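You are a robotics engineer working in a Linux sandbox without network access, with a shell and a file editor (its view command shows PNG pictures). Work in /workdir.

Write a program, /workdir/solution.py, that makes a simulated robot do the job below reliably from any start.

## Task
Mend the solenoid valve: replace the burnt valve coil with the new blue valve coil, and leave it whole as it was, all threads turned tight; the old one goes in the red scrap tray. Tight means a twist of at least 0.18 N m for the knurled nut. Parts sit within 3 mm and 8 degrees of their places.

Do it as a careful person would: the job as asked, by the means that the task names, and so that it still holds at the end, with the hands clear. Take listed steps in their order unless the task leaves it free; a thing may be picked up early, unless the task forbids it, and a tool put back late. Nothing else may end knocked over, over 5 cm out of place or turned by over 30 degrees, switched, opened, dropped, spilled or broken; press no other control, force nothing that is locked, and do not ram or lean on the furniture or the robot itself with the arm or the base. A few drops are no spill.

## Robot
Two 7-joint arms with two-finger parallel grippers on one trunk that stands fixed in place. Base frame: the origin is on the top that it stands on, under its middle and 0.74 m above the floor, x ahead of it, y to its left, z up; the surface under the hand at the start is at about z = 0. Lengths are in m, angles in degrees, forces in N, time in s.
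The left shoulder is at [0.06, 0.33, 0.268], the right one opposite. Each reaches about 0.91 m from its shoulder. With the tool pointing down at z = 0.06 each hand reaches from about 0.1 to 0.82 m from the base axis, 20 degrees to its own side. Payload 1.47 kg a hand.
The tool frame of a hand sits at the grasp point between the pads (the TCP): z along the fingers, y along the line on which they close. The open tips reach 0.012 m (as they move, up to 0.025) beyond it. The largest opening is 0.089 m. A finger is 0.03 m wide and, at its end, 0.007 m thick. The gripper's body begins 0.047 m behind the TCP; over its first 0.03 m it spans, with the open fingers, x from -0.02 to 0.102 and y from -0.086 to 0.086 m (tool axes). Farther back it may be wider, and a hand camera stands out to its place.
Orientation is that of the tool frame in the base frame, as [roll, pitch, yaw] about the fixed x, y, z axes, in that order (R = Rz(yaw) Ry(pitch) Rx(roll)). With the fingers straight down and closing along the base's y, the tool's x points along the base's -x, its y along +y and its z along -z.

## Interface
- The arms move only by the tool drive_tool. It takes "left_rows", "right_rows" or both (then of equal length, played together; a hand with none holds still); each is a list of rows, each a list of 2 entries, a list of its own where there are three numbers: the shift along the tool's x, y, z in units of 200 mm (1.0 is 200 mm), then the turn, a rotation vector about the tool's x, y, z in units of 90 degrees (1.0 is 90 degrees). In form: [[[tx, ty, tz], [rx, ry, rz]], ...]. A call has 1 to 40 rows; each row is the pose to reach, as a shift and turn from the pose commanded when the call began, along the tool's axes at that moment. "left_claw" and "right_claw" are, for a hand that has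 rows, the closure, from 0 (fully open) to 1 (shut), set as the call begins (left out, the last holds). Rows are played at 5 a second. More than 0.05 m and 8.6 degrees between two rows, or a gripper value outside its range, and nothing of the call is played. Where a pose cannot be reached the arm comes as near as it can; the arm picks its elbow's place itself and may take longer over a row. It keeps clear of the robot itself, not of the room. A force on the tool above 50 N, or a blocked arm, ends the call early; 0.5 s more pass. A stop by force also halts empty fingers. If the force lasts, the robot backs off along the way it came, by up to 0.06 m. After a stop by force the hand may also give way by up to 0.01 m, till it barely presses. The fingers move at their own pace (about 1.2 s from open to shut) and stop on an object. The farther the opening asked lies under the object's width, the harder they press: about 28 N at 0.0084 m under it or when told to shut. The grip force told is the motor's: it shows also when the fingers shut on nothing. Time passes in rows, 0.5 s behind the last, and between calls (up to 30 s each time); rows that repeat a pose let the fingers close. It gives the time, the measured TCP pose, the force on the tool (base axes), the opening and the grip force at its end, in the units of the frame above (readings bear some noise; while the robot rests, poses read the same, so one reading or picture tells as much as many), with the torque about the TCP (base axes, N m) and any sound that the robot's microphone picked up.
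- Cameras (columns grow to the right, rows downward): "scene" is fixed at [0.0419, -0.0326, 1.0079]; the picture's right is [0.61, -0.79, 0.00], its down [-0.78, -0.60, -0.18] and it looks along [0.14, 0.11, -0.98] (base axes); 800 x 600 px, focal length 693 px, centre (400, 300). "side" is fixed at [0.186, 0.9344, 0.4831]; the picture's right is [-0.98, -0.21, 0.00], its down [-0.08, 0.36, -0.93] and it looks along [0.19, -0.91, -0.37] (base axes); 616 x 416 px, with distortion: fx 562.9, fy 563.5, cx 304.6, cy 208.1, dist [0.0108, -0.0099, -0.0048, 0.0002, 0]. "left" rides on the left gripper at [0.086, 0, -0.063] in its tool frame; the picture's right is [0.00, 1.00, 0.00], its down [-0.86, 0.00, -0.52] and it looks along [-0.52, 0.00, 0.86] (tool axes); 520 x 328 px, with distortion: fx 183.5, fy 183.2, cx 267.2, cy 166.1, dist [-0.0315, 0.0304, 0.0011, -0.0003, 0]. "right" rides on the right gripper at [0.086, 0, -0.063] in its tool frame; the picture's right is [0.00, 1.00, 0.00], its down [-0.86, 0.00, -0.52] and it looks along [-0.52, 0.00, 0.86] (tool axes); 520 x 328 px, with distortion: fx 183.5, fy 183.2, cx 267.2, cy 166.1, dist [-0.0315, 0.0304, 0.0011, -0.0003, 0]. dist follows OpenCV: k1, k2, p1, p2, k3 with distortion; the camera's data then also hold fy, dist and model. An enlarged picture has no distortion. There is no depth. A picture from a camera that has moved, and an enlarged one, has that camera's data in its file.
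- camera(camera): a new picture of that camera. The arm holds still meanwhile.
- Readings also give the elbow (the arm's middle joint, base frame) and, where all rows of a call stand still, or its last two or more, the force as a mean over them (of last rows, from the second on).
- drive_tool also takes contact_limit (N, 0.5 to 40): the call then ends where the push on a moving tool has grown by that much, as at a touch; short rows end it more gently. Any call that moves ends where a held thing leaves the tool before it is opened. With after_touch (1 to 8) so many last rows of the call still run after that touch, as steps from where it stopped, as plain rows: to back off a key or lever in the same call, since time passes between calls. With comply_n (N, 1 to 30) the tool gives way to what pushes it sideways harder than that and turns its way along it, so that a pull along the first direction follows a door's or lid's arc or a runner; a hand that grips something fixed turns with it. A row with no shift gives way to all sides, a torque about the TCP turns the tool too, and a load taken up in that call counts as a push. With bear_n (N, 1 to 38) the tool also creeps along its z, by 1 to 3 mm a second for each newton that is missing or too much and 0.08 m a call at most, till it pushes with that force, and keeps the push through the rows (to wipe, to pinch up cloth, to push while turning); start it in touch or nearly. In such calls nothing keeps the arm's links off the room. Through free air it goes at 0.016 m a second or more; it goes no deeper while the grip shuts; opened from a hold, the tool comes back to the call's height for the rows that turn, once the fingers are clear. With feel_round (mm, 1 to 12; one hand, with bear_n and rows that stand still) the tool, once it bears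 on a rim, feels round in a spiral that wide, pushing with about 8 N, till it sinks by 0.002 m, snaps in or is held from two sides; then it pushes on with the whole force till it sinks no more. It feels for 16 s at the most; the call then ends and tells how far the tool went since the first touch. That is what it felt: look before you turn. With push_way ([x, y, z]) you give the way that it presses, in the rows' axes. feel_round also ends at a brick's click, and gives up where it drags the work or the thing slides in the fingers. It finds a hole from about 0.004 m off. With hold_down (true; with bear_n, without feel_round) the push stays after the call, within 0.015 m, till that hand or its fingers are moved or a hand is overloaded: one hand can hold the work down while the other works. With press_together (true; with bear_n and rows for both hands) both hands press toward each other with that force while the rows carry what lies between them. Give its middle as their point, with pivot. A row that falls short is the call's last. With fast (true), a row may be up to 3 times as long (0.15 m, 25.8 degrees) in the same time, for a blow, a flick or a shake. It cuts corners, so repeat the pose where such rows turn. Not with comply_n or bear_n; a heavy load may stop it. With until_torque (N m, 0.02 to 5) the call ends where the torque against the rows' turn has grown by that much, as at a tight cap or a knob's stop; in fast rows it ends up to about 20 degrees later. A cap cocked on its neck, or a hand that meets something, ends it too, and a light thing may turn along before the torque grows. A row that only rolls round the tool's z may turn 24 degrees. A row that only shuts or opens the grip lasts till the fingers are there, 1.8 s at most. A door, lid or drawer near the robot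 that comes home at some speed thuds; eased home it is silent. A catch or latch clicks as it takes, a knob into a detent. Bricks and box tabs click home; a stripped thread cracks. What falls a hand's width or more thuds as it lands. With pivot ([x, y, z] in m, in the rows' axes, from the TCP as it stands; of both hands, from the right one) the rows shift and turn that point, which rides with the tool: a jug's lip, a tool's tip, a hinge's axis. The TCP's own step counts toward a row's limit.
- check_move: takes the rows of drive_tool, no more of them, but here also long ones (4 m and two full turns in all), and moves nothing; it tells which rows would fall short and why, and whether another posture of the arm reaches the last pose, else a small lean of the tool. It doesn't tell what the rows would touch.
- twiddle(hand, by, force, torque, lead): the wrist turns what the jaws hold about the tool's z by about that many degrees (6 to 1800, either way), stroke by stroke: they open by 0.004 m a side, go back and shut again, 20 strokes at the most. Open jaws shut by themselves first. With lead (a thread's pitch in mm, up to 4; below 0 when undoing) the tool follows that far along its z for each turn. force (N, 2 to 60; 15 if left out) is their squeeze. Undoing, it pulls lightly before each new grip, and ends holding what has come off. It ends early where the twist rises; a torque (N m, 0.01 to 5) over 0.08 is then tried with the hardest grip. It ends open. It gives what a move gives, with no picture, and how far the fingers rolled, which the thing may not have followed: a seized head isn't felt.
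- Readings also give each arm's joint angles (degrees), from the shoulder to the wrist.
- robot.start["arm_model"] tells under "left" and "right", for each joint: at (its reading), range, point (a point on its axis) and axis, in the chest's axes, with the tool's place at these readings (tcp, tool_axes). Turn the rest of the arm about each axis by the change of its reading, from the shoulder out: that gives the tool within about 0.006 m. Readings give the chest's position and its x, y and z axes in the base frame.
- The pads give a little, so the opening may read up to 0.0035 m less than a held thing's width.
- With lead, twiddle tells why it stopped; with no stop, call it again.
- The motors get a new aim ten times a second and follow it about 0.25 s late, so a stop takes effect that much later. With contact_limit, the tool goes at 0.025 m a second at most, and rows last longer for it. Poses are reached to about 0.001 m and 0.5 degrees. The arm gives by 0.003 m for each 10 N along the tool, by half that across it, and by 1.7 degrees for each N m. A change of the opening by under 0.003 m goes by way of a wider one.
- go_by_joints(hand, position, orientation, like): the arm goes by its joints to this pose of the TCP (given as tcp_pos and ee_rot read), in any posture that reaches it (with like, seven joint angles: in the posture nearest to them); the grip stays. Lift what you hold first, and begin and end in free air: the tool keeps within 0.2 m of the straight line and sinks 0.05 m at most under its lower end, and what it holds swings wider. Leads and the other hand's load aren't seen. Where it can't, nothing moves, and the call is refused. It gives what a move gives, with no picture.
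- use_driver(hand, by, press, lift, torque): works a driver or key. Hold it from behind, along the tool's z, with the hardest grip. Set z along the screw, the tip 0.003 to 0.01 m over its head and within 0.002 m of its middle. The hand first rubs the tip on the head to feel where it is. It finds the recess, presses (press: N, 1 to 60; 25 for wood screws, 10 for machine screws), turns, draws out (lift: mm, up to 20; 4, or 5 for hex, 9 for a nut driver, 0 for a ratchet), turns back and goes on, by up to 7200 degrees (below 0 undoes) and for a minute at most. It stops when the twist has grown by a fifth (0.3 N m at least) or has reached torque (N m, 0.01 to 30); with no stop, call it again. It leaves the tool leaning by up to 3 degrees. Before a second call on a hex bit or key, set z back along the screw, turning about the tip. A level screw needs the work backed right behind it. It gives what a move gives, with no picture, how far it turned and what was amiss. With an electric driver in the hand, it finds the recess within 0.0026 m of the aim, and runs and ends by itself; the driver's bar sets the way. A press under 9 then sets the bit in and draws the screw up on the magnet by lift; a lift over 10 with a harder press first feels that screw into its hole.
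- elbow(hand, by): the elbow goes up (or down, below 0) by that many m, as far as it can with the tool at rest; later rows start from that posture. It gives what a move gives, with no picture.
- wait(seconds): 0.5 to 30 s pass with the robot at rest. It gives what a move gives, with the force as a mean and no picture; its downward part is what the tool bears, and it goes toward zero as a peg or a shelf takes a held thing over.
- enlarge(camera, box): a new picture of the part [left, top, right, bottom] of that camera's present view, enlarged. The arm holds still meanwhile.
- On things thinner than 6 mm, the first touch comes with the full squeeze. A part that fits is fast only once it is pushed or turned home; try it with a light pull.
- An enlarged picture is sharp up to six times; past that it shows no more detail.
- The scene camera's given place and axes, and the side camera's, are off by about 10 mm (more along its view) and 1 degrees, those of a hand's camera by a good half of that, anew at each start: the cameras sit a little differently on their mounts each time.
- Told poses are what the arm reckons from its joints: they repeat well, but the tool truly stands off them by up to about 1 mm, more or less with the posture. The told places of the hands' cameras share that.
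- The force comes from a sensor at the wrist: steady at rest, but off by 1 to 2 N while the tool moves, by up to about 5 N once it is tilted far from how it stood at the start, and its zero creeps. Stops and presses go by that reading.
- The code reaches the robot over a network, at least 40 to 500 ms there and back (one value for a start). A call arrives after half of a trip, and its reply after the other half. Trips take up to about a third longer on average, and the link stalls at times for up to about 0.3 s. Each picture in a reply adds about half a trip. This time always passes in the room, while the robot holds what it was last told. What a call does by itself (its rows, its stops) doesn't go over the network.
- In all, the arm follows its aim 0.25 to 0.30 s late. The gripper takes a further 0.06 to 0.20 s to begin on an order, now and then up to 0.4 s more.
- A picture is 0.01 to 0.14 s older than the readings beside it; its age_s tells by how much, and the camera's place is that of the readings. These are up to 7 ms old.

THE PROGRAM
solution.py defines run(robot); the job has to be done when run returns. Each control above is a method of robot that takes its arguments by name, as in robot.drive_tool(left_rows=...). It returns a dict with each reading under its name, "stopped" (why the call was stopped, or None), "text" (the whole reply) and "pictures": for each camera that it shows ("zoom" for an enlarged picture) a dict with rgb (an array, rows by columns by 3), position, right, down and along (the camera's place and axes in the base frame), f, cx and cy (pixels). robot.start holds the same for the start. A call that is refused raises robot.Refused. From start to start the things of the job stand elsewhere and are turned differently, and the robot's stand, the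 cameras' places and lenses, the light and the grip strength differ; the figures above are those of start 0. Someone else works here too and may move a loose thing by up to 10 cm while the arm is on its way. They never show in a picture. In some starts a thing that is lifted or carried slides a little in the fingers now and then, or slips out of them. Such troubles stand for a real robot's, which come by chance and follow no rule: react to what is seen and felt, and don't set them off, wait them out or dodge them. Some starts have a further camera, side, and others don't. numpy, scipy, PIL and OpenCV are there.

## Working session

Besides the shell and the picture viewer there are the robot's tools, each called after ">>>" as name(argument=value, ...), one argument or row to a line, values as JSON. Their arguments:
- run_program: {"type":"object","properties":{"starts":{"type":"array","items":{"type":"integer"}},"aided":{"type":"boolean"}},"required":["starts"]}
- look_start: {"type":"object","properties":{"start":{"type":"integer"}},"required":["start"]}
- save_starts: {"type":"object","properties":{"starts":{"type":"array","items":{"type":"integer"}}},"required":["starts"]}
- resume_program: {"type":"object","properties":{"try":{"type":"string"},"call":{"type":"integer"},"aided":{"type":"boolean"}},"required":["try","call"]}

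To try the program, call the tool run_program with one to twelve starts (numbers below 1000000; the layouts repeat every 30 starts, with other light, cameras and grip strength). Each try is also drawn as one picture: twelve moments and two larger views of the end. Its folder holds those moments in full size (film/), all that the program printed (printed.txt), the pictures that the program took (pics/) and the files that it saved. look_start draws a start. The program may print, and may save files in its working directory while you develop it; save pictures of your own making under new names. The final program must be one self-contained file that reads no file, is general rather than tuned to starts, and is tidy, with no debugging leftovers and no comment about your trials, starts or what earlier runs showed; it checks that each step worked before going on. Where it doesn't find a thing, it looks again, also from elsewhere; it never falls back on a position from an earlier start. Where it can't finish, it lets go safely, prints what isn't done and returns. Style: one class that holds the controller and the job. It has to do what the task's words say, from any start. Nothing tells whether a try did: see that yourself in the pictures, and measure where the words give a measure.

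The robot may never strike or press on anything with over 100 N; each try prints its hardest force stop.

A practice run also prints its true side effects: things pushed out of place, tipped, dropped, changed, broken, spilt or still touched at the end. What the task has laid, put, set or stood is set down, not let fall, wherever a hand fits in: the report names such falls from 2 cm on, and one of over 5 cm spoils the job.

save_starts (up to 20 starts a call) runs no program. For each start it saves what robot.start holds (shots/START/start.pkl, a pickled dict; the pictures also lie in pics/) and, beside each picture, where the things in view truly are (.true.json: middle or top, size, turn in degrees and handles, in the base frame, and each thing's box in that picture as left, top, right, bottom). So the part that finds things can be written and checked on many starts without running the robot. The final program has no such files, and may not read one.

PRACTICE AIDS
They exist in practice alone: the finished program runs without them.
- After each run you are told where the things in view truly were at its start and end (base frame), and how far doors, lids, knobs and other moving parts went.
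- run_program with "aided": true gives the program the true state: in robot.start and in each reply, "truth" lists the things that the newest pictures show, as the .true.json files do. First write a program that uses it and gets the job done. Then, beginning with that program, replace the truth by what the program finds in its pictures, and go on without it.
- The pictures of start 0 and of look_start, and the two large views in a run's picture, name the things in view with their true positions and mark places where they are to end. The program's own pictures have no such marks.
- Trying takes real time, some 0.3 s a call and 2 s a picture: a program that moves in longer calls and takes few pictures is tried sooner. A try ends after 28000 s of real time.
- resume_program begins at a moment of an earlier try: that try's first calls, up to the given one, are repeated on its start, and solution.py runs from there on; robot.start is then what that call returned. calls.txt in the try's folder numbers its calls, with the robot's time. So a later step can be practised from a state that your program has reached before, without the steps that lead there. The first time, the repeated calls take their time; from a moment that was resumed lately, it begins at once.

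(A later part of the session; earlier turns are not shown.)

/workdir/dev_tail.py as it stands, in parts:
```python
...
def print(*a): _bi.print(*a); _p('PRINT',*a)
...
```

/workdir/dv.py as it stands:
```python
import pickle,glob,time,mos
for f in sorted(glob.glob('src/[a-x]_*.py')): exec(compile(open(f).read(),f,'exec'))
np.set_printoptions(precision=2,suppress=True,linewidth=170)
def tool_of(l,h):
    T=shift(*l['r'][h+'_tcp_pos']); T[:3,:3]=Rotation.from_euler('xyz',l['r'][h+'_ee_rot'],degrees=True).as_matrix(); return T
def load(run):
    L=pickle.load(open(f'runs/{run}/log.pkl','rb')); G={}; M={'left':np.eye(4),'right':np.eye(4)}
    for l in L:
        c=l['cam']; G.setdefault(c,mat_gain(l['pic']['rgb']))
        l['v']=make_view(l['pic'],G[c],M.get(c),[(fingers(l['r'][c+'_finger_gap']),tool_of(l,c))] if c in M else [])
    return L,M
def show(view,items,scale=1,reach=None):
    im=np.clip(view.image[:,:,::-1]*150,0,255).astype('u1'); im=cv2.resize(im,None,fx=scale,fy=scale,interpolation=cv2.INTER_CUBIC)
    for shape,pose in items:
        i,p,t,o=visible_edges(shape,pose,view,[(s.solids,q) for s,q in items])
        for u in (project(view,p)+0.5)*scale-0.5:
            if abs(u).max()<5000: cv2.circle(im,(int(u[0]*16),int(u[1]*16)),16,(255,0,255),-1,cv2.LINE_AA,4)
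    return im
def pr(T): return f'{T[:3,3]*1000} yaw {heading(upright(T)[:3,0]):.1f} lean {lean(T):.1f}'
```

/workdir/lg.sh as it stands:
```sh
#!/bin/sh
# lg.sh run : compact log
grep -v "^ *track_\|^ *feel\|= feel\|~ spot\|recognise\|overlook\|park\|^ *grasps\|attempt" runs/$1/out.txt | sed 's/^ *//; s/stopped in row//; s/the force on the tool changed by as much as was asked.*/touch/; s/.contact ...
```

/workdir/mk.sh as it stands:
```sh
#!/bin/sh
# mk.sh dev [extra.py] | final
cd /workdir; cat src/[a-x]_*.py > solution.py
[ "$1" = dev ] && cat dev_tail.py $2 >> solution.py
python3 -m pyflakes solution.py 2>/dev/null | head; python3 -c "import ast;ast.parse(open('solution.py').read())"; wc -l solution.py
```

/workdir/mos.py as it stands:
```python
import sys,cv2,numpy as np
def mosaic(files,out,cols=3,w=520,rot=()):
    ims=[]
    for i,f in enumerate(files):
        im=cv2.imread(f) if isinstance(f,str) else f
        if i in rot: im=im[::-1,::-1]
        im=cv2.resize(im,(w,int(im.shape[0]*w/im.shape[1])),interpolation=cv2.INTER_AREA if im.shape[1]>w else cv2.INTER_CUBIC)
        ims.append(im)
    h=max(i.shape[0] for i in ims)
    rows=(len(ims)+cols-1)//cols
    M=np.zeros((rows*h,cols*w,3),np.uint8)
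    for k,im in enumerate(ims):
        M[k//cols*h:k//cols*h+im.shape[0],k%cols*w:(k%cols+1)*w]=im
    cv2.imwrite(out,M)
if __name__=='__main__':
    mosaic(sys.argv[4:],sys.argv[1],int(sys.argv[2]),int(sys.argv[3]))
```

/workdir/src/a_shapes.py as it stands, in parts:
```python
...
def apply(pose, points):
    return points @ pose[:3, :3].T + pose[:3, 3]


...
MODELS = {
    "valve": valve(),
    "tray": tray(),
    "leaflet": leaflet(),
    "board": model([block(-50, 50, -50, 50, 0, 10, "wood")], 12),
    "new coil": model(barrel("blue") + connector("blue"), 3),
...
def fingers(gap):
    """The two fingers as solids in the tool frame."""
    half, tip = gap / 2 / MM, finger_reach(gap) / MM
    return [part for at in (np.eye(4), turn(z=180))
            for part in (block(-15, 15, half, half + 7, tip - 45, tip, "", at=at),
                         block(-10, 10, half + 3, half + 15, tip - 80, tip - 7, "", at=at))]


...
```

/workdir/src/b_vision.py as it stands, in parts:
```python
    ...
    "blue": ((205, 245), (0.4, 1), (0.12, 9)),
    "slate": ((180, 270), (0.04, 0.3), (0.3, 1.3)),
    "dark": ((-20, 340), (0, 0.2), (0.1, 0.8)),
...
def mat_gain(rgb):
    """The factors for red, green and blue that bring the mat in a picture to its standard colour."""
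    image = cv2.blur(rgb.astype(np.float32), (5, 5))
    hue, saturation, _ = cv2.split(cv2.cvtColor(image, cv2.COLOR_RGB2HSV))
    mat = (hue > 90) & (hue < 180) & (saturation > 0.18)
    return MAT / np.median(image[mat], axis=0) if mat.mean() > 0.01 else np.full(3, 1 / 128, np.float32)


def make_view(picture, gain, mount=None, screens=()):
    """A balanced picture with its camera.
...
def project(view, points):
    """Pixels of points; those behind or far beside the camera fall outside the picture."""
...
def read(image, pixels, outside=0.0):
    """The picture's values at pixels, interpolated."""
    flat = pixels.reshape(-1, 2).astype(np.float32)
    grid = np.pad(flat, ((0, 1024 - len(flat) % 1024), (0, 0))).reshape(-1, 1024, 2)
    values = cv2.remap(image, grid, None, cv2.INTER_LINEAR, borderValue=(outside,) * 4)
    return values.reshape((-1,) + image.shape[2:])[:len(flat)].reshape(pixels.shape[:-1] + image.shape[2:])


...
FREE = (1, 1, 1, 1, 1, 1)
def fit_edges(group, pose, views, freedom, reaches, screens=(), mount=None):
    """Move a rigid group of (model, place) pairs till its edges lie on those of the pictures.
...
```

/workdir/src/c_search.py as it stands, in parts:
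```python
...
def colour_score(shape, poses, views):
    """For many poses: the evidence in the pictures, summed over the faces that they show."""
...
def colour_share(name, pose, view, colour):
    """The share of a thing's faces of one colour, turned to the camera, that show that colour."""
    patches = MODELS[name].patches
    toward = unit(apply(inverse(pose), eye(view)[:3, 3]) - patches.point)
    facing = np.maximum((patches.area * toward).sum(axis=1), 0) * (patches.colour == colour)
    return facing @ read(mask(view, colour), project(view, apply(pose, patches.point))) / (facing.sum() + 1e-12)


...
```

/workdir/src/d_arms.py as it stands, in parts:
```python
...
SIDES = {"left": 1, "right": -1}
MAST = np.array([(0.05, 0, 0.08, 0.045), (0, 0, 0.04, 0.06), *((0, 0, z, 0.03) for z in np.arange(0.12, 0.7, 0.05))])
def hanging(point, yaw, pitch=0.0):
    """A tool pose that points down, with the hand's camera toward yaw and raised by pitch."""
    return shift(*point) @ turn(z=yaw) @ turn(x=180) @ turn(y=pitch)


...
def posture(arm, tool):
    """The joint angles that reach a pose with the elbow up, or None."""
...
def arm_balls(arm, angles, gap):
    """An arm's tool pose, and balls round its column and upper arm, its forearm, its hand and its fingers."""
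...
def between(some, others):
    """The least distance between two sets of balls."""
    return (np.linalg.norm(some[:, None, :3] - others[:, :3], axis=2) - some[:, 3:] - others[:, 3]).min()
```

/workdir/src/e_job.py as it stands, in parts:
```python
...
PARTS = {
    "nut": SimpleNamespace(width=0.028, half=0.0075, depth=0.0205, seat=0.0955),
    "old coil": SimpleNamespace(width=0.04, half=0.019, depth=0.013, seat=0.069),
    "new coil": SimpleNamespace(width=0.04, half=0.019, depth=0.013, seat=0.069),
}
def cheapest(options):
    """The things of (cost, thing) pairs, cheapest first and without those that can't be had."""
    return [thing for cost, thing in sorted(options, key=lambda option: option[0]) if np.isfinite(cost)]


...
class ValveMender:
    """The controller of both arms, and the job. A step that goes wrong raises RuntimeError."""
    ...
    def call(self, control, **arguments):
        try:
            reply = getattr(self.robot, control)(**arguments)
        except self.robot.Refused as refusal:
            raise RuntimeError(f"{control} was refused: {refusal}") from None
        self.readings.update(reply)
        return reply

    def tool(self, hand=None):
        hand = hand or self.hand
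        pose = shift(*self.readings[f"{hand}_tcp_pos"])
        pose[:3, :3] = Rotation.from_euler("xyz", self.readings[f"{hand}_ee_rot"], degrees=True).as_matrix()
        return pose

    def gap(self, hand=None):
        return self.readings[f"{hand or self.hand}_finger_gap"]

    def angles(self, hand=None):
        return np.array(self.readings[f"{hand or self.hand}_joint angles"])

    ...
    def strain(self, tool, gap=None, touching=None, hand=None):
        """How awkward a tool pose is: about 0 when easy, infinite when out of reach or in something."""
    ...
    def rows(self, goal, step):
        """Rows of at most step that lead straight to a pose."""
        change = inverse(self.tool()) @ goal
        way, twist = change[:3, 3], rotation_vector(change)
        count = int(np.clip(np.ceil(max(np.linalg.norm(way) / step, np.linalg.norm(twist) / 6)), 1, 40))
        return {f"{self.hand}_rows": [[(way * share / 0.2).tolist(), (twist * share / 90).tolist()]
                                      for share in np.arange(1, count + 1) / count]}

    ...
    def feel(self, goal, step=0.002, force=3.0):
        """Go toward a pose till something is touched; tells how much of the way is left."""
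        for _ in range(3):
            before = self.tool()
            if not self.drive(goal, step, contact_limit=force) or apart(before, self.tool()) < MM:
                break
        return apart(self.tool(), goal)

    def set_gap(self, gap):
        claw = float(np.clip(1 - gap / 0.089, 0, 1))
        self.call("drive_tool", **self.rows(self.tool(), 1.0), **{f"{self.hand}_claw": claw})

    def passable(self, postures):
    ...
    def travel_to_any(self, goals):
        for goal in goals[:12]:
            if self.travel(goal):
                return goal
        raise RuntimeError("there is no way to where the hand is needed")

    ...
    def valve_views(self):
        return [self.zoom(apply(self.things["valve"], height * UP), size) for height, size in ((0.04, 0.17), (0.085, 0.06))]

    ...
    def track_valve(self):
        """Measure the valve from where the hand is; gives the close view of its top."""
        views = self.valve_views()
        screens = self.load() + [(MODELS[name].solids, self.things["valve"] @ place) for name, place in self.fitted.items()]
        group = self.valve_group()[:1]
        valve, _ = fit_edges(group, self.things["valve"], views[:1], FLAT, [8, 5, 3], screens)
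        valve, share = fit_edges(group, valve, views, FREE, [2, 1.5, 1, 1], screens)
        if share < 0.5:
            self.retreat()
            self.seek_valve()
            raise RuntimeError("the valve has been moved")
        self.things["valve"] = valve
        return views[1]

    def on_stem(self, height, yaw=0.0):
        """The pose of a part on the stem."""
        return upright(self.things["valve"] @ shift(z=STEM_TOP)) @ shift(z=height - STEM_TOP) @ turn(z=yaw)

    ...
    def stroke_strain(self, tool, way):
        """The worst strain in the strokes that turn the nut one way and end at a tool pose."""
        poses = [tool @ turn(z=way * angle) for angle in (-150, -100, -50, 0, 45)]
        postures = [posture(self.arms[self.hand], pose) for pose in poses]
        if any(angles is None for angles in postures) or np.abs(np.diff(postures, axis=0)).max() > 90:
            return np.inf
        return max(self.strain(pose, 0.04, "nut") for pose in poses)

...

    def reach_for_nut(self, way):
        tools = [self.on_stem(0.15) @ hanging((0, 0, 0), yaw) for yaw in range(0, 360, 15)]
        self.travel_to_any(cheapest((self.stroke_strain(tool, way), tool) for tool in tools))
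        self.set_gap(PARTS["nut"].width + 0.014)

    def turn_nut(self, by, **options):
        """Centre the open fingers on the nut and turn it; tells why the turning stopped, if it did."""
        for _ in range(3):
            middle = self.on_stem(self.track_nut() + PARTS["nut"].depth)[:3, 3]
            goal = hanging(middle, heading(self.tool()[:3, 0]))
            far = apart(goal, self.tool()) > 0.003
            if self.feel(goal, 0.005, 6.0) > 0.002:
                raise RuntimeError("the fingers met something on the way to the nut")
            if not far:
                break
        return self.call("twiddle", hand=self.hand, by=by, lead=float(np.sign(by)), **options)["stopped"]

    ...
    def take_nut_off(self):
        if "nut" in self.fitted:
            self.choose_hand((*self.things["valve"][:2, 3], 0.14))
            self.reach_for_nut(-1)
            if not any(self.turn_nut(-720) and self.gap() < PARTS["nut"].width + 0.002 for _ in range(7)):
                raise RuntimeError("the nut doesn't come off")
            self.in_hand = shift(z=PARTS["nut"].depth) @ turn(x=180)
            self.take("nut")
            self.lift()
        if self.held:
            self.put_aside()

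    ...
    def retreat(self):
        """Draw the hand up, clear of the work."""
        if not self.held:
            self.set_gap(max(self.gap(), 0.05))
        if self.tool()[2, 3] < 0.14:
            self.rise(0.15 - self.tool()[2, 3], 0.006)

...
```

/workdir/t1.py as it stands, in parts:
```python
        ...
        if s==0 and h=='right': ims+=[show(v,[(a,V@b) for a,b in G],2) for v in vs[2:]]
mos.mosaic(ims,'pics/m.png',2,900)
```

```bash
cd /workdir && ./lg.sh 010_start27 | grep -v "fe valve\|fe nut (<31" | tail -38; cat >> dv.py <<'E'
def load2(run):
    L=pickle.load(open(f'runs/{run}/log.pkl','rb')); G={}
    for l in L:
        c=l['cam']; G.setdefault(c,mat_gain(l['pic']['rgb']))
        l['v']=make_view(l['pic'],G[c],L[-1]['mounts'].get(c),[(fingers(l['r'][c+'_finger_gap']),tool_of(l,c))] if c in SIDES else [])
    return L
def items(l):
    it=[(MODELS[n],p) for n,p in l['things'].items()]
    if 'valve' in l['things']: it+=[(MODELS[n],l['things']['valve']@p) for n,p in l['fitted'].items()]
    if l['held']: it.append((MODELS[l['held']],tool_of(l,l['cam'] if l['cam'] in SIDES else 'left')@l['in_hand']))
    return it
E
cat > vw.py <<'E'
from dv import *
import sys
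# vw.py cols w overlay run:idx,idx ...
ims=[]
for a in sys.argv[4:]:
    r,idx=a.split(':'); L=load2(r)
    for i in eval('['+idx+']'):
        l=L[i]; im=show(l['v'],items(l) if sys.argv[3]=='1' else [],1); cv2.putText(im,f"{r.split('start')[1]}#{i} {l['tag'].split('/')[-1]}",(3,20),0,0.7,(0,255,255),2); ims.append(im)
mos.mosaic(ims,'pics/m.png',int(sys.argv[1]),int(sys.argv[2]))
E
cat > t3.py <<'E'
from dv import *
L=load2('010_start27'); V=L[-1]['things']['valve']
for i in (0,1,2,3,4,7,8,9):
    v=L[i]['v']; print(i,colour_score(MODELS['valve'],V[None],[v])*1e4,[round(colour_share('valve',V,v,c),2) for c in('slate','brass','green')], cv2.cvtColor(read(v.image,project(v,apply(V,np.array([[[.055,0.025,.012],[-.055,0.025,.012]]])))),cv2.COLOR_RGB2HSV).ravel())
print(len(L))
E
python3 t3.py; python3 vw.py 3 520 1 010_start27:4,-1,-2,-7,-8,-9
```

```text
> l {6.0} t618 <318.5 71.4 117.1 y-127.3 l0.2v> F [0.0, 0.5, 0.1] Tz -0.01 g41.5
> twidd l {'by': 720, 'lead': 1.0, 'torque': 0.25} t643 <319.9 72.1 116.0 y-56.6 l0.3v> F [-0.1, 0.4, 0.4] Tz 0.0 g41.5 q [26, -10, 19, 148, 5, 42, -16] STOP the twist at the wrist rose to the torque 
= turn_nut the twist at the wrist rose to the torque asked for 
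= track_nut 0.09606 
> l  t645 <319.4 72.7 146.7 y-56.6 l0.4v> F [-0.3, 0.4, -0.5] Tz -0.01 g41.5
check_coil
> l {c0.0} t646 <319.4 72.6 146.5 y-56.6 l0.4v> F [-0.2, 0.2, -0.7] Tz -0.01 g88.7
> go_by l  t650 <288.8 72.3 139.5 y179.1 l0.0v> F [0.0, 0.4, 0.3] Tz 0.0 g88.7 q [47, -17, 1, 150, 0, 47, -133]
~ fe new coil (<318.7 72.2 69.4 y-90.6 l0.0>,1) TRUE [316, 72, 69] y-90 t0
~ find_connector new coil (<318.7 72.2 69.4 y-119.6 l0.0>,-0.008799) TRUE [316, 72, 69] y-90 t0
PRINT fit_nut: the new coil isn't seen on its seat
> wait l {'seconds': 1.0} t652 <288.9 72.3 139.5 y179.2 l0.0v> F [-0.2, 0.4, 0.1] Tz 0.0 g88.7 q [47, -17, 1, 150, 0, 47, -133]
retreat
> l {c0.0} t653 <288.9 72.3 139.5 y179.2 l0.0v> F [-0.2, 0.4, 0.1] Tz 0.01 g88.7
> l  t654 <288.6 72.4 149.8 y179.2 l0.0v> F [0.0, -0.1, 0.1] Tz -0.02 g88.7
fit_nut
reach_for_nut 1
> go_by l  t656 <318.7 71.8 149.5 y-90.7 l0.2v> F [-0.5, -0.2, 0.2] Tz -0.01 g88.7 q [43, -14, 2, 145, 1, 49, -46]
> l {c0.53} t658 <318.6 71.9 149.3 y-90.7 l0.1v> F [-0.3, 0.0, 0.3] Tz -0.02 g42.0
turn_nut 720
= track_nut 0.09545 
> l {6.0} t660 <318.6 72.3 115.7 y-90.7 l0.2v> F [-0.2, 0.5, 0.1] Tz -0.01 g42.0
= track_nut 0.09676 
> l {6.0} t662 <318.7 70.7 117.2 y-90.7 l0.4v> F [0.1, 0.5, -0.1] Tz 0.0 g42.0
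> twidd l {'by': 720, 'lead': 1.0, 'torque': 0.25} t674 <319.1 70.5 117.1 y-103.8 l0.4v> F [-0.2, 0.1, 0.4] Tz 0.0 g41.5 q [44, -10, 2, 148, 0, 42, -59] STOP the twist at the wrist rose to the torque 
= turn_nut the twist at the wrist rose to the torque asked for 
= track_nut 0.09612 
> l  t676 <318.9 70.9 146.8 y-103.8 l0.4v> F [-0.5, 0.2, -0.5] Tz -0.02 g41.5
check_coil
> l {c0.0} t678 <318.9 70.9 147.1 y-103.8 l0.4v> F [-0.4, 0.5, -0.1] Tz -0.01 g88.7
> go_by l  t680 <288.1 72.0 139.8 y179.2 l0.0v> F [-0.3, 0.2, 0.3] Tz 0.0 g88.7 q [50, -17, -2, 150, -1, 47, -132]
~ fe new coil (<318.4 72.0 69.2 y-90.6 l0.0>,1) TRUE [316, 72, 69] y-90 t0
~ find_connector new coil (<318.4 72.0 69.2 y-120.6 l0.0>,0.3027) TRUE [316, 72, 69] y-90 t0
= check_coil -30 
clear_hands
> go_by l  t684 <279.7 420.6 359.5 y0.0 l0.1v> F [-0.2, 0.1, -0.1] Tz -0.02 g88.7 q [-22, -46, 0, 133, 0, 94, -22]
PRINT The valve is mended.
cpu 30.788605132
0 [35.33] [np.float64(0.38), np.float64(0.63), np.float64(0.65)] [ 26.38   0.39   0.27 166.63   0.17   0.57]
1 [13.61] [np.float64(0.2), np.float64(0.42), np.float64(0.76)] [182.96   0.07   0.93  49.49   0.08   1.43]
2 [29.4] [np.float64(0.24), np.float64(0.36), np.float64(0.88)] [ 48.09   0.13   0.82 177.91   0.06   0.85]
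3 [8.08] [np.float64(0.29), np.float64(0.65), np.float64(0.61)] [ 40.98   0.53   1.03 187.93   0.07   0.8 ]
4 [-10.74] [np.float64(0.0), np.float64(0.25), np.float64(0.87)] [165.6    0.03   0.95 152.61   0.04   0.66]
7 [-10.6] [np.float64(0.14), np.float64(0.64), np.float64(0.12)] [29.77  0.48  0.19 63.6   0.04  1.07]
8 [20.69] [np.float64(0.21), np.float64(0.43), np.float64(0.65)] [191.25   0.08   0.9    0.     0.     0.  ]
9 [3.93] [np.float64(0.19), np.float64(0.62), np.float64(0.61)] [ 42.77   0.55   0.94 178.94   0.07   0.52]
125
```

View /workdir/pics/m.png

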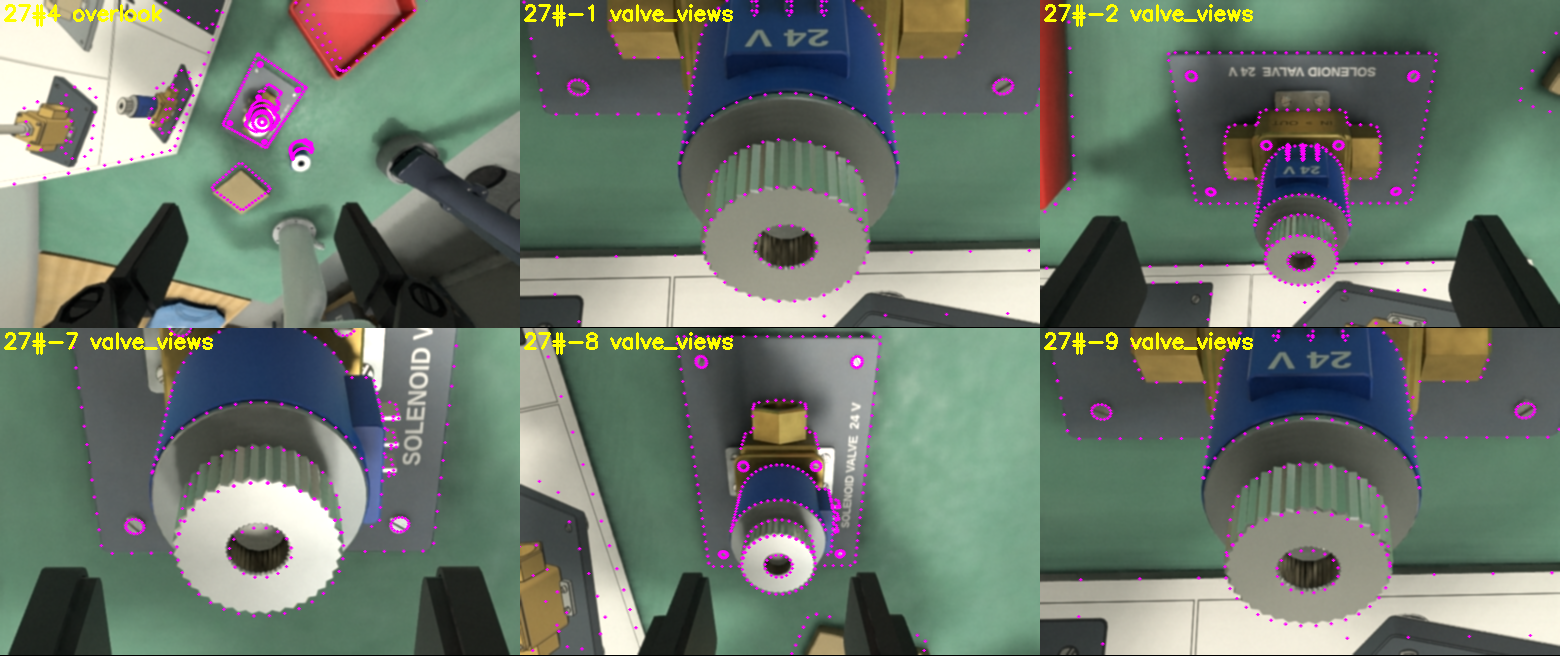

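```bash
cd /workdir && cat > ed.py <<'E'
def sub(f,a,b,n=1):
    p='/workdir/src/'+{'a':'a_shapes','b':'b_vision','c':'c_search','d':'d_arms','e':'e_job'}[f]+'.py'; s=open(p).read()
    assert s.count(a)>=1,('missing',a); assert n==0 or s.count(a)==n,('count',s.count(a),a)
    open(p,'w').write(s.replace(a,b))
def cut(f,a,b,new):
    p='/workdir/src/'+{'a':'a_shapes','b':'b_vision','c':'c_search','d':'d_arms','e':'e_job'}[f]+'.py'; s=open(p).read()
    i=s.index(a); j=s.index(b,i+1) if b else len(s); open(p,'w').write(s[:i]+new+s[j:])
E
python3 - <<'E'
from ed import *
sub('b','"slate": ((180, 270), (0.04, 0.3), (0.3, 1.3)),','"slate": ((-20, 340), (0, 0.2), (0.3, 1.6)),')
sub('e','((0.04, 0.17), (0.085, 0.06))','((0.04, 0.17), (0.078, 0.075))')
sub('e','(-150, -100, -50, 0, 45)','(-40, 0, 50, 100, 150)')
sub('e','fit_edges(group, valve, views, FREE, [2, 1.5, 1, 1], screens)','fit_edges(group, valve, views, (1, 1, 1, 0, 0, 1), [2, 1.5, 1, 1], screens)')
cut('e','    def reach_for_nut','        for _ in range(3):','''    def turn_nut(self, by, **options):
        """Centre the open fingers on the nut and turn it; tells why the turning stopped, if it did."""
        self.retreat()
        tools = [self.on_stem(0.15) @ hanging((0, 0, 0), yaw) for yaw in range(0, 360, 15)]
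        self.travel_to_any(cheapest((self.stroke_strain(tool, np.sign(by)), tool) for tool in tools))
        self.set_gap(PARTS["nut"].width + 0.014)
''')
sub('e','            self.reach_for_nut(-1)\n','')
sub('e','''        if "nut" in self.fitted:
            self.reach_for_nut(1)
        else:
''','''        if "nut" not in self.fitted:
''')
sub('e','''        if not self.held:
            self.set_gap(max(self.gap(), 0.05))
''','''        if not self.held:
            self.set_gap(max(self.gap(), 0.042))
''')
sub('e','''        claw = float(np.clip(1 - gap / 0.089, 0, 1))
        self.call("drive_tool", **self.rows(self.tool(), 1.0), **{f"{self.hand}_claw": claw})
''','''        if abs(gap - self.gap()) > 0.002:
            claw = float(np.clip(1 - gap / 0.089, 0, 1))
            self.call("drive_tool", **self.rows(self.tool(), 1.0), **{f"{self.hand}_claw": claw})
''')
E
./mk.sh dev
```

```text
1491 solution.py
```

>>> run_program(
  starts=[30,31,32,33,48,56,58,39],
  aided=true,
)

```text
start 30: the program ran to its end; ended at 683 s after 314 calls; force stops 0; side effects: none; picture: runs/011_start30/film.png
truly, at the start (base frame, m): solenoid valve middle [0.186, 0.078, 0.049], turned -105.0 degrees; blue valve coil middle [0.311, 0.31, 0.018], turned 108.0 degrees; knurled nut middle [0.186, 0.078, 0.095], turned -105.0 degrees; burnt valve coil middle [0.182, 0.079, 0.069], turned -105.0 degrees; red scrap tray top [0.241, -0.117, 0.004], turned 95.0 degrees; valve leaflet middle [0.539, 0.079, 0.133], turned -82.0 degrees; spares board middle [0.233, 0.286, 0.005], turned -74.0 degrees; red scrap tray middle [0.241, -0.117, 0.015], turned -85.0 degrees
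truly, at the end (base frame, m): solenoid valve middle [0.183, 0.08, 0.049], turned -105.0 degrees; blue valve coil middle [0.179, 0.08, 0.069], turned -106.0 degrees; knurled nut middle [0.259, 0.025, 0.008], turned -108.0 degrees; burnt valve coil middle [0.236, -0.118, 0.023], turned -120.0 degrees; red scrap tray top [0.241, -0.117, 0.004], turned 95.0 degrees; spares board middle [0.233, 0.286, 0.005], turned -74.0 degrees
fit_new_coil: the new coil isn't in the fingers
fit_nut: the nut has been moved
fit_nut: the nut has been moved
fit_nut: the nut has been moved
fit_nut: the nut has been moved
fit_nut: there is no way to where the hand is needed
fit_nut: there is no way to where the hand is needed
Not done: tightening the nut, taking the hands clear.

start 31: the program ran to its end; ended at 791 s after 363 calls; force stops 0; side effects: none; picture: runs/011_start31/film.png
truly, at the start (base frame, m): solenoid valve middle [0.153, 0.032, 0.049], turned -82.0 degrees; blue valve coil middle [0.227, 0.295, 0.019], turned -84.0 degrees; knurled nut middle [0.153, 0.032, 0.095], turned -82.0 degrees; burnt valve coil middle [0.149, 0.031, 0.069], turned -82.0 degrees; red scrap tray top [0.159, -0.143, 0.004], turned 83.0 degrees; valve leaflet middle [0.458, 0.087, 0.133], turned -87.0 degrees; red scrap tray middle [0.159, -0.143, 0.015], turned -97.0 degrees; spares board middle [0.174, 0.232, 0.005], turned -102.0 degrees
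truly, at the end (base frame, m): solenoid valve middle [0.152, 0.033, 0.049], turned -82.0 degrees; blue valve coil middle [0.149, 0.033, 0.069], turned -83.0 degrees; knurled nut middle [0.152, 0.033, 0.095], turned -85.0 degrees; burnt valve coil middle [0.155, -0.142, 0.023], turned -90.0 degrees; red scrap tray top [0.159, -0.143, 0.004], turned 83.0 degrees; spares board middle [0.174, 0.232, 0.005], turned -102.0 degrees
fit_new_coil: the new coil has been moved
fit_new_coil: the new coil can't be reached
The valve is mended.

start 32: the program ran to its end; ended at 296 s after 91 calls; force stops 0; side effects: none; picture: runs/011_start32/film.png
truly, at the start (base frame, m): solenoid valve middle [0.191, 0.162, 0.049], turned -101.0 degrees; blue valve coil middle [0.221, 0.331, 0.024], turned 13.0 degrees; knurled nut middle [0.191, 0.162, 0.095], turned -101.0 degrees; burnt valve coil middle [0.188, 0.163, 0.069], turned -101.0 degrees; red scrap tray top [0.175, -0.06, 0.004], turned 76.0 degrees; valve leaflet middle [0.463, 0.313, 0.133], turned -84.0 degrees; spares board middle [0.195, 0.392, 0.005], turned -80.0 degrees; red scrap tray middle [0.175, -0.06, 0.015], turned -104.0 degrees
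truly, at the end (base frame, m): solenoid valve middle [0.191, 0.162, 0.049], turned -101.0 degrees; blue valve coil middle [0.221, 0.331, 0.024], turned 13.0 degrees; knurled nut middle [0.299, 0.063, 0.008], turned -152.0 degrees; burnt valve coil middle [0.173, -0.059, 0.023], turned -58.0 degrees; red scrap tray top [0.175, -0.06, 0.004], turned 76.0 degrees; valve leaflet middle [0.463, 0.313, 0.133], turned -84.0 degrees; spares board middle [0.195, 0.392, 0.005], turned -80.0 degrees; red scrap tray middle [0.175, -0.06, 0.015], turned -104.0 degrees
fit_new_coil: there is no way to where the hand is needed
fit_new_coil: there is no way to where the hand is needed
fit_new_coil: there is no way to where the hand is needed
fit_new_coil: there is no way to where the hand is needed
fit_new_coil: there is no way to where the hand is needed
fit_new_coil: there is no way to where the hand is needed
Not done: fitting the blue coil, tightening the nut, taking the hands clear.

start 33: the program ran to its end; ended at 1124 s after 869 calls; force stops 0; side effects: none; picture: runs/011_start33/film.png
truly, at the start (base frame, m): solenoid valve middle [0.389, 0.174, 0.049], turned -82.0 degrees; blue valve coil middle [0.385, 0.451, 0.019], turned 75.0 degrees; knurled nut middle [0.389, 0.174, 0.095], turned -82.0 degrees; burnt valve coil middle [0.385, 0.173, 0.069], turned -82.0 degrees; red scrap tray top [0.344, -0.053, 0.004], turned 111.0 degrees; red scrap tray middle [0.344, -0.053, 0.015], turned -69.0 degrees; valve leaflet middle [0.588, 0.204, 0.133], turned -86.0 degrees; spares board middle [0.302, 0.423, 0.005], turned -99.0 degrees
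truly, at the end (base frame, m): solenoid valve middle [0.383, 0.171, 0.049], turned -82.0 degrees; blue valve coil middle [0.38, 0.171, 0.069], turned -82.0 degrees; knurled nut middle [0.383, 0.171, 0.095], turned -75.0 degrees; burnt valve coil middle [0.345, -0.054, 0.023], turned -90.0 degrees; red scrap tray top [0.344, -0.053, 0.004], turned 111.0 degrees; spares board middle [0.302, 0.423, 0.005], turned -99.0 degrees; red scrap tray middle [0.344, -0.053, 0.015], turned -69.0 degrees
fit_new_coil: the new coil doesn't go down the stem
fit_new_coil: the new coil doesn't go down the stem
fit_new_coil: the new coil doesn't go down the stem
The valve is mended.

start 48: the program ran to its end; ended at 666 s after 228 calls; force stops 0; side effects: none; picture: runs/011_start48/film.png
truly, at the start (base frame, m): solenoid valve middle [0.229, 0.134, 0.049], turned -79.0 degrees; blue valve coil middle [0.11, 0.22, 0.019], turned -2.0 degrees; knurled nut middle [0.229, 0.134, 0.095], turned -79.0 degrees; burnt valve coil middle [0.225, 0.134, 0.069], turned -79.0 degrees; red scrap tray top [0.265, -0.112, 0.004], turned 104.0 degrees; valve leaflet middle [0.501, 0.114, 0.133], turned -89.0 degrees; red scrap tray middle [0.265, -0.112, 0.015], turned -76.0 degrees; spares board middle [0.212, 0.303, 0.005], turned -107.0 degrees
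truly, at the end (base frame, m): solenoid valve middle [0.229, 0.135, 0.049], turned -79.0 degrees; blue valve coil middle [0.225, 0.135, 0.069], turned -78.0 degrees; knurled nut middle [0.229, 0.135, 0.095], turned 140.0 degrees; burnt valve coil middle [0.263, -0.111, 0.023], turned -90.0 degrees; red scrap tray top [0.265, -0.112, 0.004], turned 104.0 degrees; spares board middle [0.212, 0.303, 0.005], turned -107.0 degrees; red scrap tray middle [0.265, -0.112, 0.015], turned -76.0 degrees
fit_new_coil: the new coil has been moved
The valve is mended.

start 56: the program ran to its end; ended at 433 s after 478 calls; force stops 0; side effects: none; picture: runs/011_start56/film.png
truly, at the start (base frame, m): solenoid valve middle [0.174, -0.198, 0.049], turned -30.0 degrees; blue valve coil middle [0.306, 0.13, 0.024], turned 71.0 degrees; knurled nut middle [0.174, -0.198, 0.095], turned -30.0 degrees; burnt valve coil middle [0.173, -0.202, 0.069], turned -30.0 degrees; red scrap tray top [0.358, -0.4, 0.004], turned 86.0 degrees; spares board middle [0.334, 0.059, 0.005], turned -94.0 degrees; valve leaflet middle [0.595, -0.216, 0.133], turned -91.0 degrees; red scrap tray middle [0.358, -0.4, 0.015], turned -94.0 degrees
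truly, at the end (base frame, m): solenoid valve middle [0.174, -0.198, 0.049], turned -30.0 degrees; blue valve coil middle [0.306, 0.13, 0.024], turned 71.0 degrees; knurled nut middle [0.174, -0.198, 0.095], turned -30.0 degrees; burnt valve coil middle [0.173, -0.202, 0.069], turned -30.0 degrees; red scrap tray top [0.358, -0.4, 0.004], turned 86.0 degrees; red scrap tray middle [0.358, -0.4, 0.015], turned -94.0 degrees
take_nut_off: there is no way to where the hand is needed
take_nut_off: there is no way to where the hand is needed
take_nut_off: there is no way to where the hand is needed
take_nut_off: there is no way to where the hand is needed
take_nut_off: there is no way to where the hand is needed
take_nut_off: there is no way to where the hand is needed
Not done: taking the nut off, putting the burnt coil in the tray, fitting the blue coil, tightening the nut, taking the hands clear.

start 58: the program ran to its end; ended at 849 s after 587 calls; force stops 0; side effects: none; picture: runs/011_start58/film.png
truly, at the start (base frame, m): solenoid valve middle [0.236, 0.061, 0.049], turned -84.0 degrees; blue valve coil middle [0.297, 0.239, 0.024], turned -64.0 degrees; knurled nut middle [0.236, 0.061, 0.095], turned -84.0 degrees; burnt valve coil middle [0.232, 0.061, 0.069], turned -84.0 degrees; red scrap tray top [0.373, -0.182, 0.004], turned 112.0 degrees; red scrap tray middle [0.373, -0.182, 0.015], turned -68.0 degrees; valve leaflet middle [0.582, 0.155, 0.133], turned -86.0 degrees; spares board middle [0.363, 0.28, 0.005], turned -56.0 degrees
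truly, at the end (base frame, m): solenoid valve middle [0.242, 0.059, 0.049], turned -85.0 degrees; blue valve coil middle [0.238, 0.059, 0.069], turned -86.0 degrees; knurled nut middle [0.242, 0.059, 0.095], turned -69.0 degrees; burnt valve coil middle [0.369, -0.183, 0.023], turned -90.0 degrees; red scrap tray top [0.373, -0.182, 0.004], turned 112.0 degrees; spares board middle [0.363, 0.28, 0.005], turned -56.0 degrees; red scrap tray middle [0.373, -0.182, 0.015], turned -68.0 degrees
fit_new_coil: the new coil doesn't go down the stem
fit_new_coil: the new coil doesn't go down the stem
The valve is mended.

start 39: the program ran to its end; ended at 1092 s after 601 calls; force stops 0; side effects: none; picture: runs/011_start39/film.png
truly, at the start (base frame, m): solenoid valve middle [0.244, 0.196, 0.049], turned -107.0 degrees; blue valve coil middle [0.209, 0.403, 0.029], turned -175.0 degrees; knurled nut middle [0.244, 0.196, 0.095], turned -107.0 degrees; burnt valve coil middle [0.24, 0.197, 0.069], turned -107.0 degrees; red scrap tray top [0.225, -0.053, 0.004], turned 107.0 degrees; valve leaflet middle [0.508, 0.246, 0.133], turned -92.0 degrees; spares board middle [0.267, 0.387, 0.005], turned -66.0 degrees; red scrap tray middle [0.225, -0.053, 0.015], turned -73.0 degrees
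truly, at the end (base frame, m): solenoid valve middle [0.239, 0.197, 0.049], turned -107.0 degrees; blue valve coil middle [0.236, 0.198, 0.069], turned -108.0 degrees; knurled nut middle [0.239, 0.197, 0.095], turned -144.0 degrees; burnt valve coil middle [0.245, -0.067, 0.022], turned 138.0 degrees; red scrap tray top [0.225, -0.053, 0.004], turned 107.0 degrees; spares board middle [0.267, 0.387, 0.005], turned -66.0 degrees; valve leaflet middle [0.508, 0.246, 0.133], turned -92.0 degrees; red scrap tray middle [0.225, -0.053, 0.015], turned -73.0 degrees
take_nut_off: there is no way to where the hand is needed
scrap_old_coil: the old coil isn't in the fingers
scrap_old_coil: the old coil can't be reached
scrap_old_coil: a move fell short: out of reach
fit_new_coil: the new coil doesn't go down the stem
fit_nut: the nut isn't in the fingers
fit_nut: the nut has been moved
clear_hands: there is no way to where the hand is needed
clear_hands: there is no way to where the hand is needed
clear_hands: there is no way to where the hand is needed
clear_hands: there is no way to where the hand is needed
clear_hands: there is no way to where the hand is needed
clear_hands: there is no way to where the hand is needed
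clear_hands: there is no way to where the hand is needed
Not done: taking the hands clear.
```

```bash
cd /workdir; for s in 32 56 39 30; do echo == $s; grep -h "= survey" runs/011_start$s/out.txt | cut -c1-90; ./lg.sh 011_start$s | grep -v "fe valve" | grep -m1 -B7 "PRINT.*no way" | cut -c1-190; done; grep -h REFUSED runs/011_*/out.txt | sed 's/^ *//' | cut -c1-130 | sort | uniq -c | sort -rn | head -5
```

```text
== 32
     = survey None [ 0.64 -0.47  0.89]{'leaflet': '<466.8 321.4 0.0 y-83.4 l0.0>', 'board'
> l {c0.37} t277 <179.4 -55.2 35.6 y-150.0 l20.1v> F [0.1, 0.2, 0.2] Tz 0.01 g56.0
> l  t279 <194.8 -46.5 82.6 y-149.9 l20.3v> F [0.2, -0.1, 0.2] Tz -0.01 g56.0
fit_new_coil
fetch new coil
choose_hand (0.224,0.3295,0.08) (0.1918,0.1626,0.14)
> go_by l  t282 <279.8 420.1 360.2 y-0.0 l0.1v> F [0.2, 0.2, 0.1] Tz 0.0 g56.0 q [-22, -46, 0, 133, 0, 94, -22]
calibrate
PRINT fit_new_coil: there is no way to where the hand is needed
== 56
     = survey None [ 0.75 -0.83  0.51]{'leaflet': '<602.5 -213.2 0.0 y-90.9 l0.0>', 'board
REFUSED go_by_joints it found no way there; nothing moved {'hand': 'left', 'position': [0.17449037047042393, -0.19721168381333243, 0.14999987730575604], 'orientation': [179.99999513408514, 1
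REFUSED go_by_joints it found no way there; nothing moved {'hand': 'left', 'position': [0.17449037047042393, -0.19721168381333243, 0.14999987730575604], 'orientation': [179.99998402896503, -
REFUSED go_by_joints it found no way there; nothing moved {'hand': 'left', 'position': [0.17449037047042393, -0.19721168381333243, 0.14999987730575604], 'orientation': [179.99998402896503, -
REFUSED go_by_joints it found no way there; nothing moved {'hand': 'left', 'position': [0.17449037047042393, -0.19721168381333243, 0.17], 'orientation': [179.99998402896503, -4.8659148316198
REFUSED go_by_joints it found no way there; nothing moved {'hand': 'left', 'position': [0.17449037047042393, -0.19721168381333243, 0.25], 'orientation': [179.99998402896503, -4.8659148316198
> go_by l  t118 <174.9 -197.4 359.8 y179.9 l0.1v> F [0.0, 0.3, 0.2] Tz 0.0 g88.8 q [74, 14, 5, 78, -1, 88, -102]
REFUSED go_by_joints it found no way there; nothing moved {'hand': 'left', 'position': [0.17449037047042393, -0.19721168381333243, 0.14999987730575604], 'orientation': [179.99998402896503, -
PRINT take_nut_off: there is no way to where the hand is needed
== 39
     = survey None [ 0.68 -0.47  0.86]{'leaflet': '<513.4 247.7 0.0 y-92.2 l0.0>', 'board'
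survey
> r  t2 <299.6 44.3 330.2 y-179.9 l24.8v> F [0.4, 0.0, -0.2] Tz 0.0 g88.9
> l  t3 <299.6 479.4 329.6 y179.9 l24.7v> F [-0.6, 0.8, 0.2] Tz 0.05 g88.9
~ part_places new coil ([209.9 395.   20. ]) TRUE [209, 403, 29] y-175 t0 #0 #1 #2 #3
= survey None [ 0.68 -0.47  0.86]{'leaflet': '<513.4 247.7 0.0 y-92.2 l0.0>', 'board': '<268.1 384.5 0.0 y114.4 l0.0>', 'new coil': '<209.9 395.0 20.0 y0.0 l0.0>', 'valve': '<250.3 198.7 0.0
take_nut_off
choose_hand (0.2503,0.1987,0.14)
PRINT take_nut_off: there is no way to where the hand is needed
== 30
     = survey None [ 0.69 -0.59  0.76]{'leaflet': '<545.7 87.5 0.0 y-82.0 l0.0>', 'board':
> go_by l  t657 <242.9 -8.6 360.0 y-159.8 l0.1v> F [0.1, 0.2, -0.6] Tz 0.01 g88.7 q [62, -18, -1, 113, 0, 84, -98]
> go_by l  t662 <574.4 546.9 359.9 y140.3 l0.1v> F [0.1, 0.9, -0.3] Tz 0.0 g88.7 q [-22, 18, -1, 73, 0, 90, 117]
> go_by l  t664 <573.7 546.1 105.0 y140.2 l0.1v> F [0.3, 0.7, -0.4] Tz 0.0 g88.7 q [-23, 24, 0, 106, 0, 50, 117]
> go_by l  t671 <535.5 462.5 155.4 y-139.9 l0.2v> F [0.5, 0.9, -0.5] Tz 0.0 g88.7 q [-19, 9, 3, 118, -1, 52, -155] #97
> go_by l  t674 <588.7 432.4 154.4 y-99.9 l0.2v> F [0.0, 0.7, -0.6] Tz 0.02 g88.7 q [-12, 17, 1, 107, 0, 56, -110] #98
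~ fit_part nut (<656.6 520.5 36.3 y20.4 l62.1>,0.3978) TRUE [259, 25, 8] y-108 t0 #99
inspect nut [258.1  24.4  15. ]
PRINT fit_nut: there is no way to where the hand is needed
    330 REFUSED go_by_joints it found no way there; nothing moved {'hand': 'left', 'position': [0.17449037047042393, -0.19721168381333243,
      5 REFUSED go_by_joints it found no way there; nothing moved {'hand': 'right', 'position': [0.24070098805643897, 0.19759337968572863,
      5 REFUSED go_by_joints it found no way there; nothing moved {'hand': 'left', 'position': [0.1750331223588625, -0.19619688481204453, 
      4 REFUSED go_by_joints it found no way there; nothing moved {'hand': 'left', 'position': [0.17499275048184015, -0.19757108935828596,
      3 REFUSED go_by_joints it found no way there; nothing moved {'hand': 'right', 'position': [0.2405331917028864, 0.19665991156923682, 
```

```bash
cd /workdir && cat >> dv.py <<'E'
def job_at(l,hand='left',s=0):
    st=pickle.load(open(f'shots/{s%30}/start.pkl','rb')); j=ValveMender(SimpleNamespace(start=st)); j.readings.update(l['r']); j.hand=hand
    j.things=dict(l['things']); j.fitted=dict(l['fitted']); j.held=l['held']; j.in_hand=l['in_hand']; j.bounds=l['bounds']; return j
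E
./lg.sh 011_start56 | grep "go_by\|choose" | grep -v REFUSED | head -12 | cut -c1-120;  grep REFUSED runs/011_start56/out.txt | head -70 | python3 -c "
import sys,collections
c=collections.Counter()
for l in sys.stdin:
    d=eval(l[l.index('{'):]); c[(tuple(round(x,2) for x in d['position']),round(d['orientation'][2]),tuple(round(x) for x in d['like']))]+=1
for k in list(c)[:14]: print(k)"
cat > t3.py <<'E'
from dv import *
L=load2('011_start56'); j=job_at(L[-1],'left',26); V=j.things['valve']
for h in SIDES:
  j.hand=h
  print(h,[round(float(j.strain(hanging((*V[:2,3],.15),y),.04)),2) for y in range(0,360,30)])
j.hand='left'
b=arm_balls(j.arms['right'],j.angles('right'),.089)
for y in range(0,360,60):
    o=arm_balls(j.arms['left'],posture(j.arms['left'],hanging((*V[:2,3],.15),y)),.089)
    print(y,[round(between(a,c),3) for a in(o.hand,o.fore) for c in(MAST,b.upper,b.fore,b.hand)])
E
python3 t3.py;  python3 -c "
import mos,glob
f=sorted(glob.glob('runs/011_start56/film/*'))
mos.mosaic([f[0],f[1],f[2],'shots/26/pics/000_side.png','shots/3/pics/000_side.png','shots/5/pics/000_side.png'],'pics/m.png',3,500)"
```

```text
choose_hand (0.175,-0.1976,0.14)
> go_by r  t13 <279.9 -419.5 360.2 y-0.0 l0.2v> F [0.2, 0.1, -0.1] Tz 0.0 g88.8 q [-22, -46, 0, 133, 0, 93, -22]
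> go_by l  t16 <299.7 -9.1 359.9 y-179.8 l25.0v> F [-0.5, 0.5, 0.3] Tz 0.02 g88.8 q [24, 2, 20, 93, 17, 103, -134]
> go_by l  t20 <175.2 -197.5 360.0 y-90.0 l19.9v> F [-1.1, 0.0, -0.5] Tz 0.05 g88.8 q [66, -3, 10, 105, 6, 59, -17]
> go_by l  t21 <175.0 -197.4 300.4 y-90.0 l19.9v> F [-0.6, -0.1, -0.5] Tz 0.05 g88.8 q [66, -2, 10, 114, 7, 49, -18]
> go_by l  t25 <221.7 -213.5 149.8 y-19.8 l0.1v> F [-0.1, -0.2, -0.1] Tz 0.0 g88.8 q [73, 23, 1, 100, 0, 57, 54] #5
> go_by l  t31 <185.7 -168.0 149.6 y159.9 l0.1v> F [-0.1, 0.1, 0.2] Tz 0.0 g88.8 q [75, 13, 1, 114, 0, 53, -124] #6 #7
> go_by l  t36 <204.5 -201.6 150.2 y-100.0 l0.1v> F [-0.1, 0.4, 0.1] Tz 0.01 g88.8 q [77, 20, -2, 104, 1, 56, -26] #8 #9
> go_by l  t39 <204.7 -201.5 169.6 y-100.1 l0.1v> F [0.4, 0.2, 0.2] Tz -0.01 g88.8 q [77, 18, -2, 103, 1, 58, -26]
> go_by l  t41 <205.0 -201.3 250.5 y-100.1 l0.1v> F [0.4, 0.0, 0.5] Tz 0.0 g88.8 q [76, 15, -1, 95, 0, 70, -26]
> go_by l  t46 <175.2 -196.5 250.3 y59.8 l0.1v> F [-0.1, 0.3, 0.4] Tz 0.0 g88.8 q [80, 12, -2, 98, 0, 70, 137]
> go_by l  t48 <175.0 -196.2 359.4 y59.8 l0.1v> F [-0.1, 0.3, -0.1] Tz 0.0 g88.8 q [79, 13, -1, 79, 0, 88, 137]
((0.17, -0.2, 0.3), -90, (76, -3, 0, 114, 6, 49, -17))
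((0.18, -0.2, 0.15), 60, (78, 18, 0, 108, 0, 55, 138))
((0.18, -0.2, 0.17), 60, (78, 16, 0, 106, 0, 58, 138))
((0.17, -0.2, 0.15), -60, (78, 18, 0, 108, 0, 55, 18))
((0.17, -0.2, 0.17), -60, (78, 16, 0, 106, 0, 58, 18))
((0.17, -0.2, 0.25), -60, (78, 13, 0, 98, 0, 70, 18))
((0.17, -0.2, 0.15), -150, (78, 18, 0, 108, 0, 55, -72))
((0.17, -0.2, 0.17), -150, (78, 16, 0, 106, 0, 58, -72))
((0.17, -0.2, 0.25), -150, (78, 13, 0, 98, 0, 70, -72))
((0.17, -0.2, 0.15), 150, (78, 18, 0, 108, 0, 55, -132))
((0.17, -0.2, 0.17), 150, (78, 16, 0, 106, 0, 58, -132))
((0.17, -0.2, 0.25), 150, (78, 13, 0, 98, 0, 70, -132))
((0.17, -0.2, 0.15), -165, (78, 18, 0, 108, 0, 55, -87))
((0.17, -0.2, 0.17), -165, (78, 16, 0, 106, 0, 58, -87))
left [0.22, 0.26, 0.3, 0.62, 0.37, 0.29, 0.25, 0.97, 1.23, 0.19, 0.19, 0.2]
right [0.4, 0.39, 0.39, 0.4, 0.42, 0.45, 0.49, 0.76, 0.92, 0.5, 0.46, 0.42]
0 [np.float64(0.152), np.float64(0.03), np.float64(0.098), np.float64(0.104), np.float64(0.023), np.float64(0.104), np.float64(0.131), np.float64(0.173)]
60 [np.float64(0.148), np.float64(0.039), np.float64(0.098), np.float64(0.104), np.float64(0.023), np.float64(0.104), np.float64(0.131), np.float64(0.173)]
120 [np.float64(0.124), np.float64(0.021), np.float64(0.098), np.float64(0.104), np.float64(0.023), np.float64(0.104), np.float64(0.131), np.float64(0.173)]
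180 [np.float64(0.152), np.float64(0.03), np.float64(0.098), np.float64(0.104), np.float64(0.023), np.float64(0.104), np.float64(0.131), np.float64(0.173)]
240 [np.float64(0.148), np.float64(-0.004), np.float64(0.098), np.float64(0.104), np.float64(0.023), np.float64(0.104), np.float64(0.131), np.float64(0.173)]
300 [np.float64(0.172), np.float64(0.021), np.float64(0.098), np.float64(0.104), np.float64(0.023), np.float64(0.104), np.float64(0.131), np.float64(0.173)]
```

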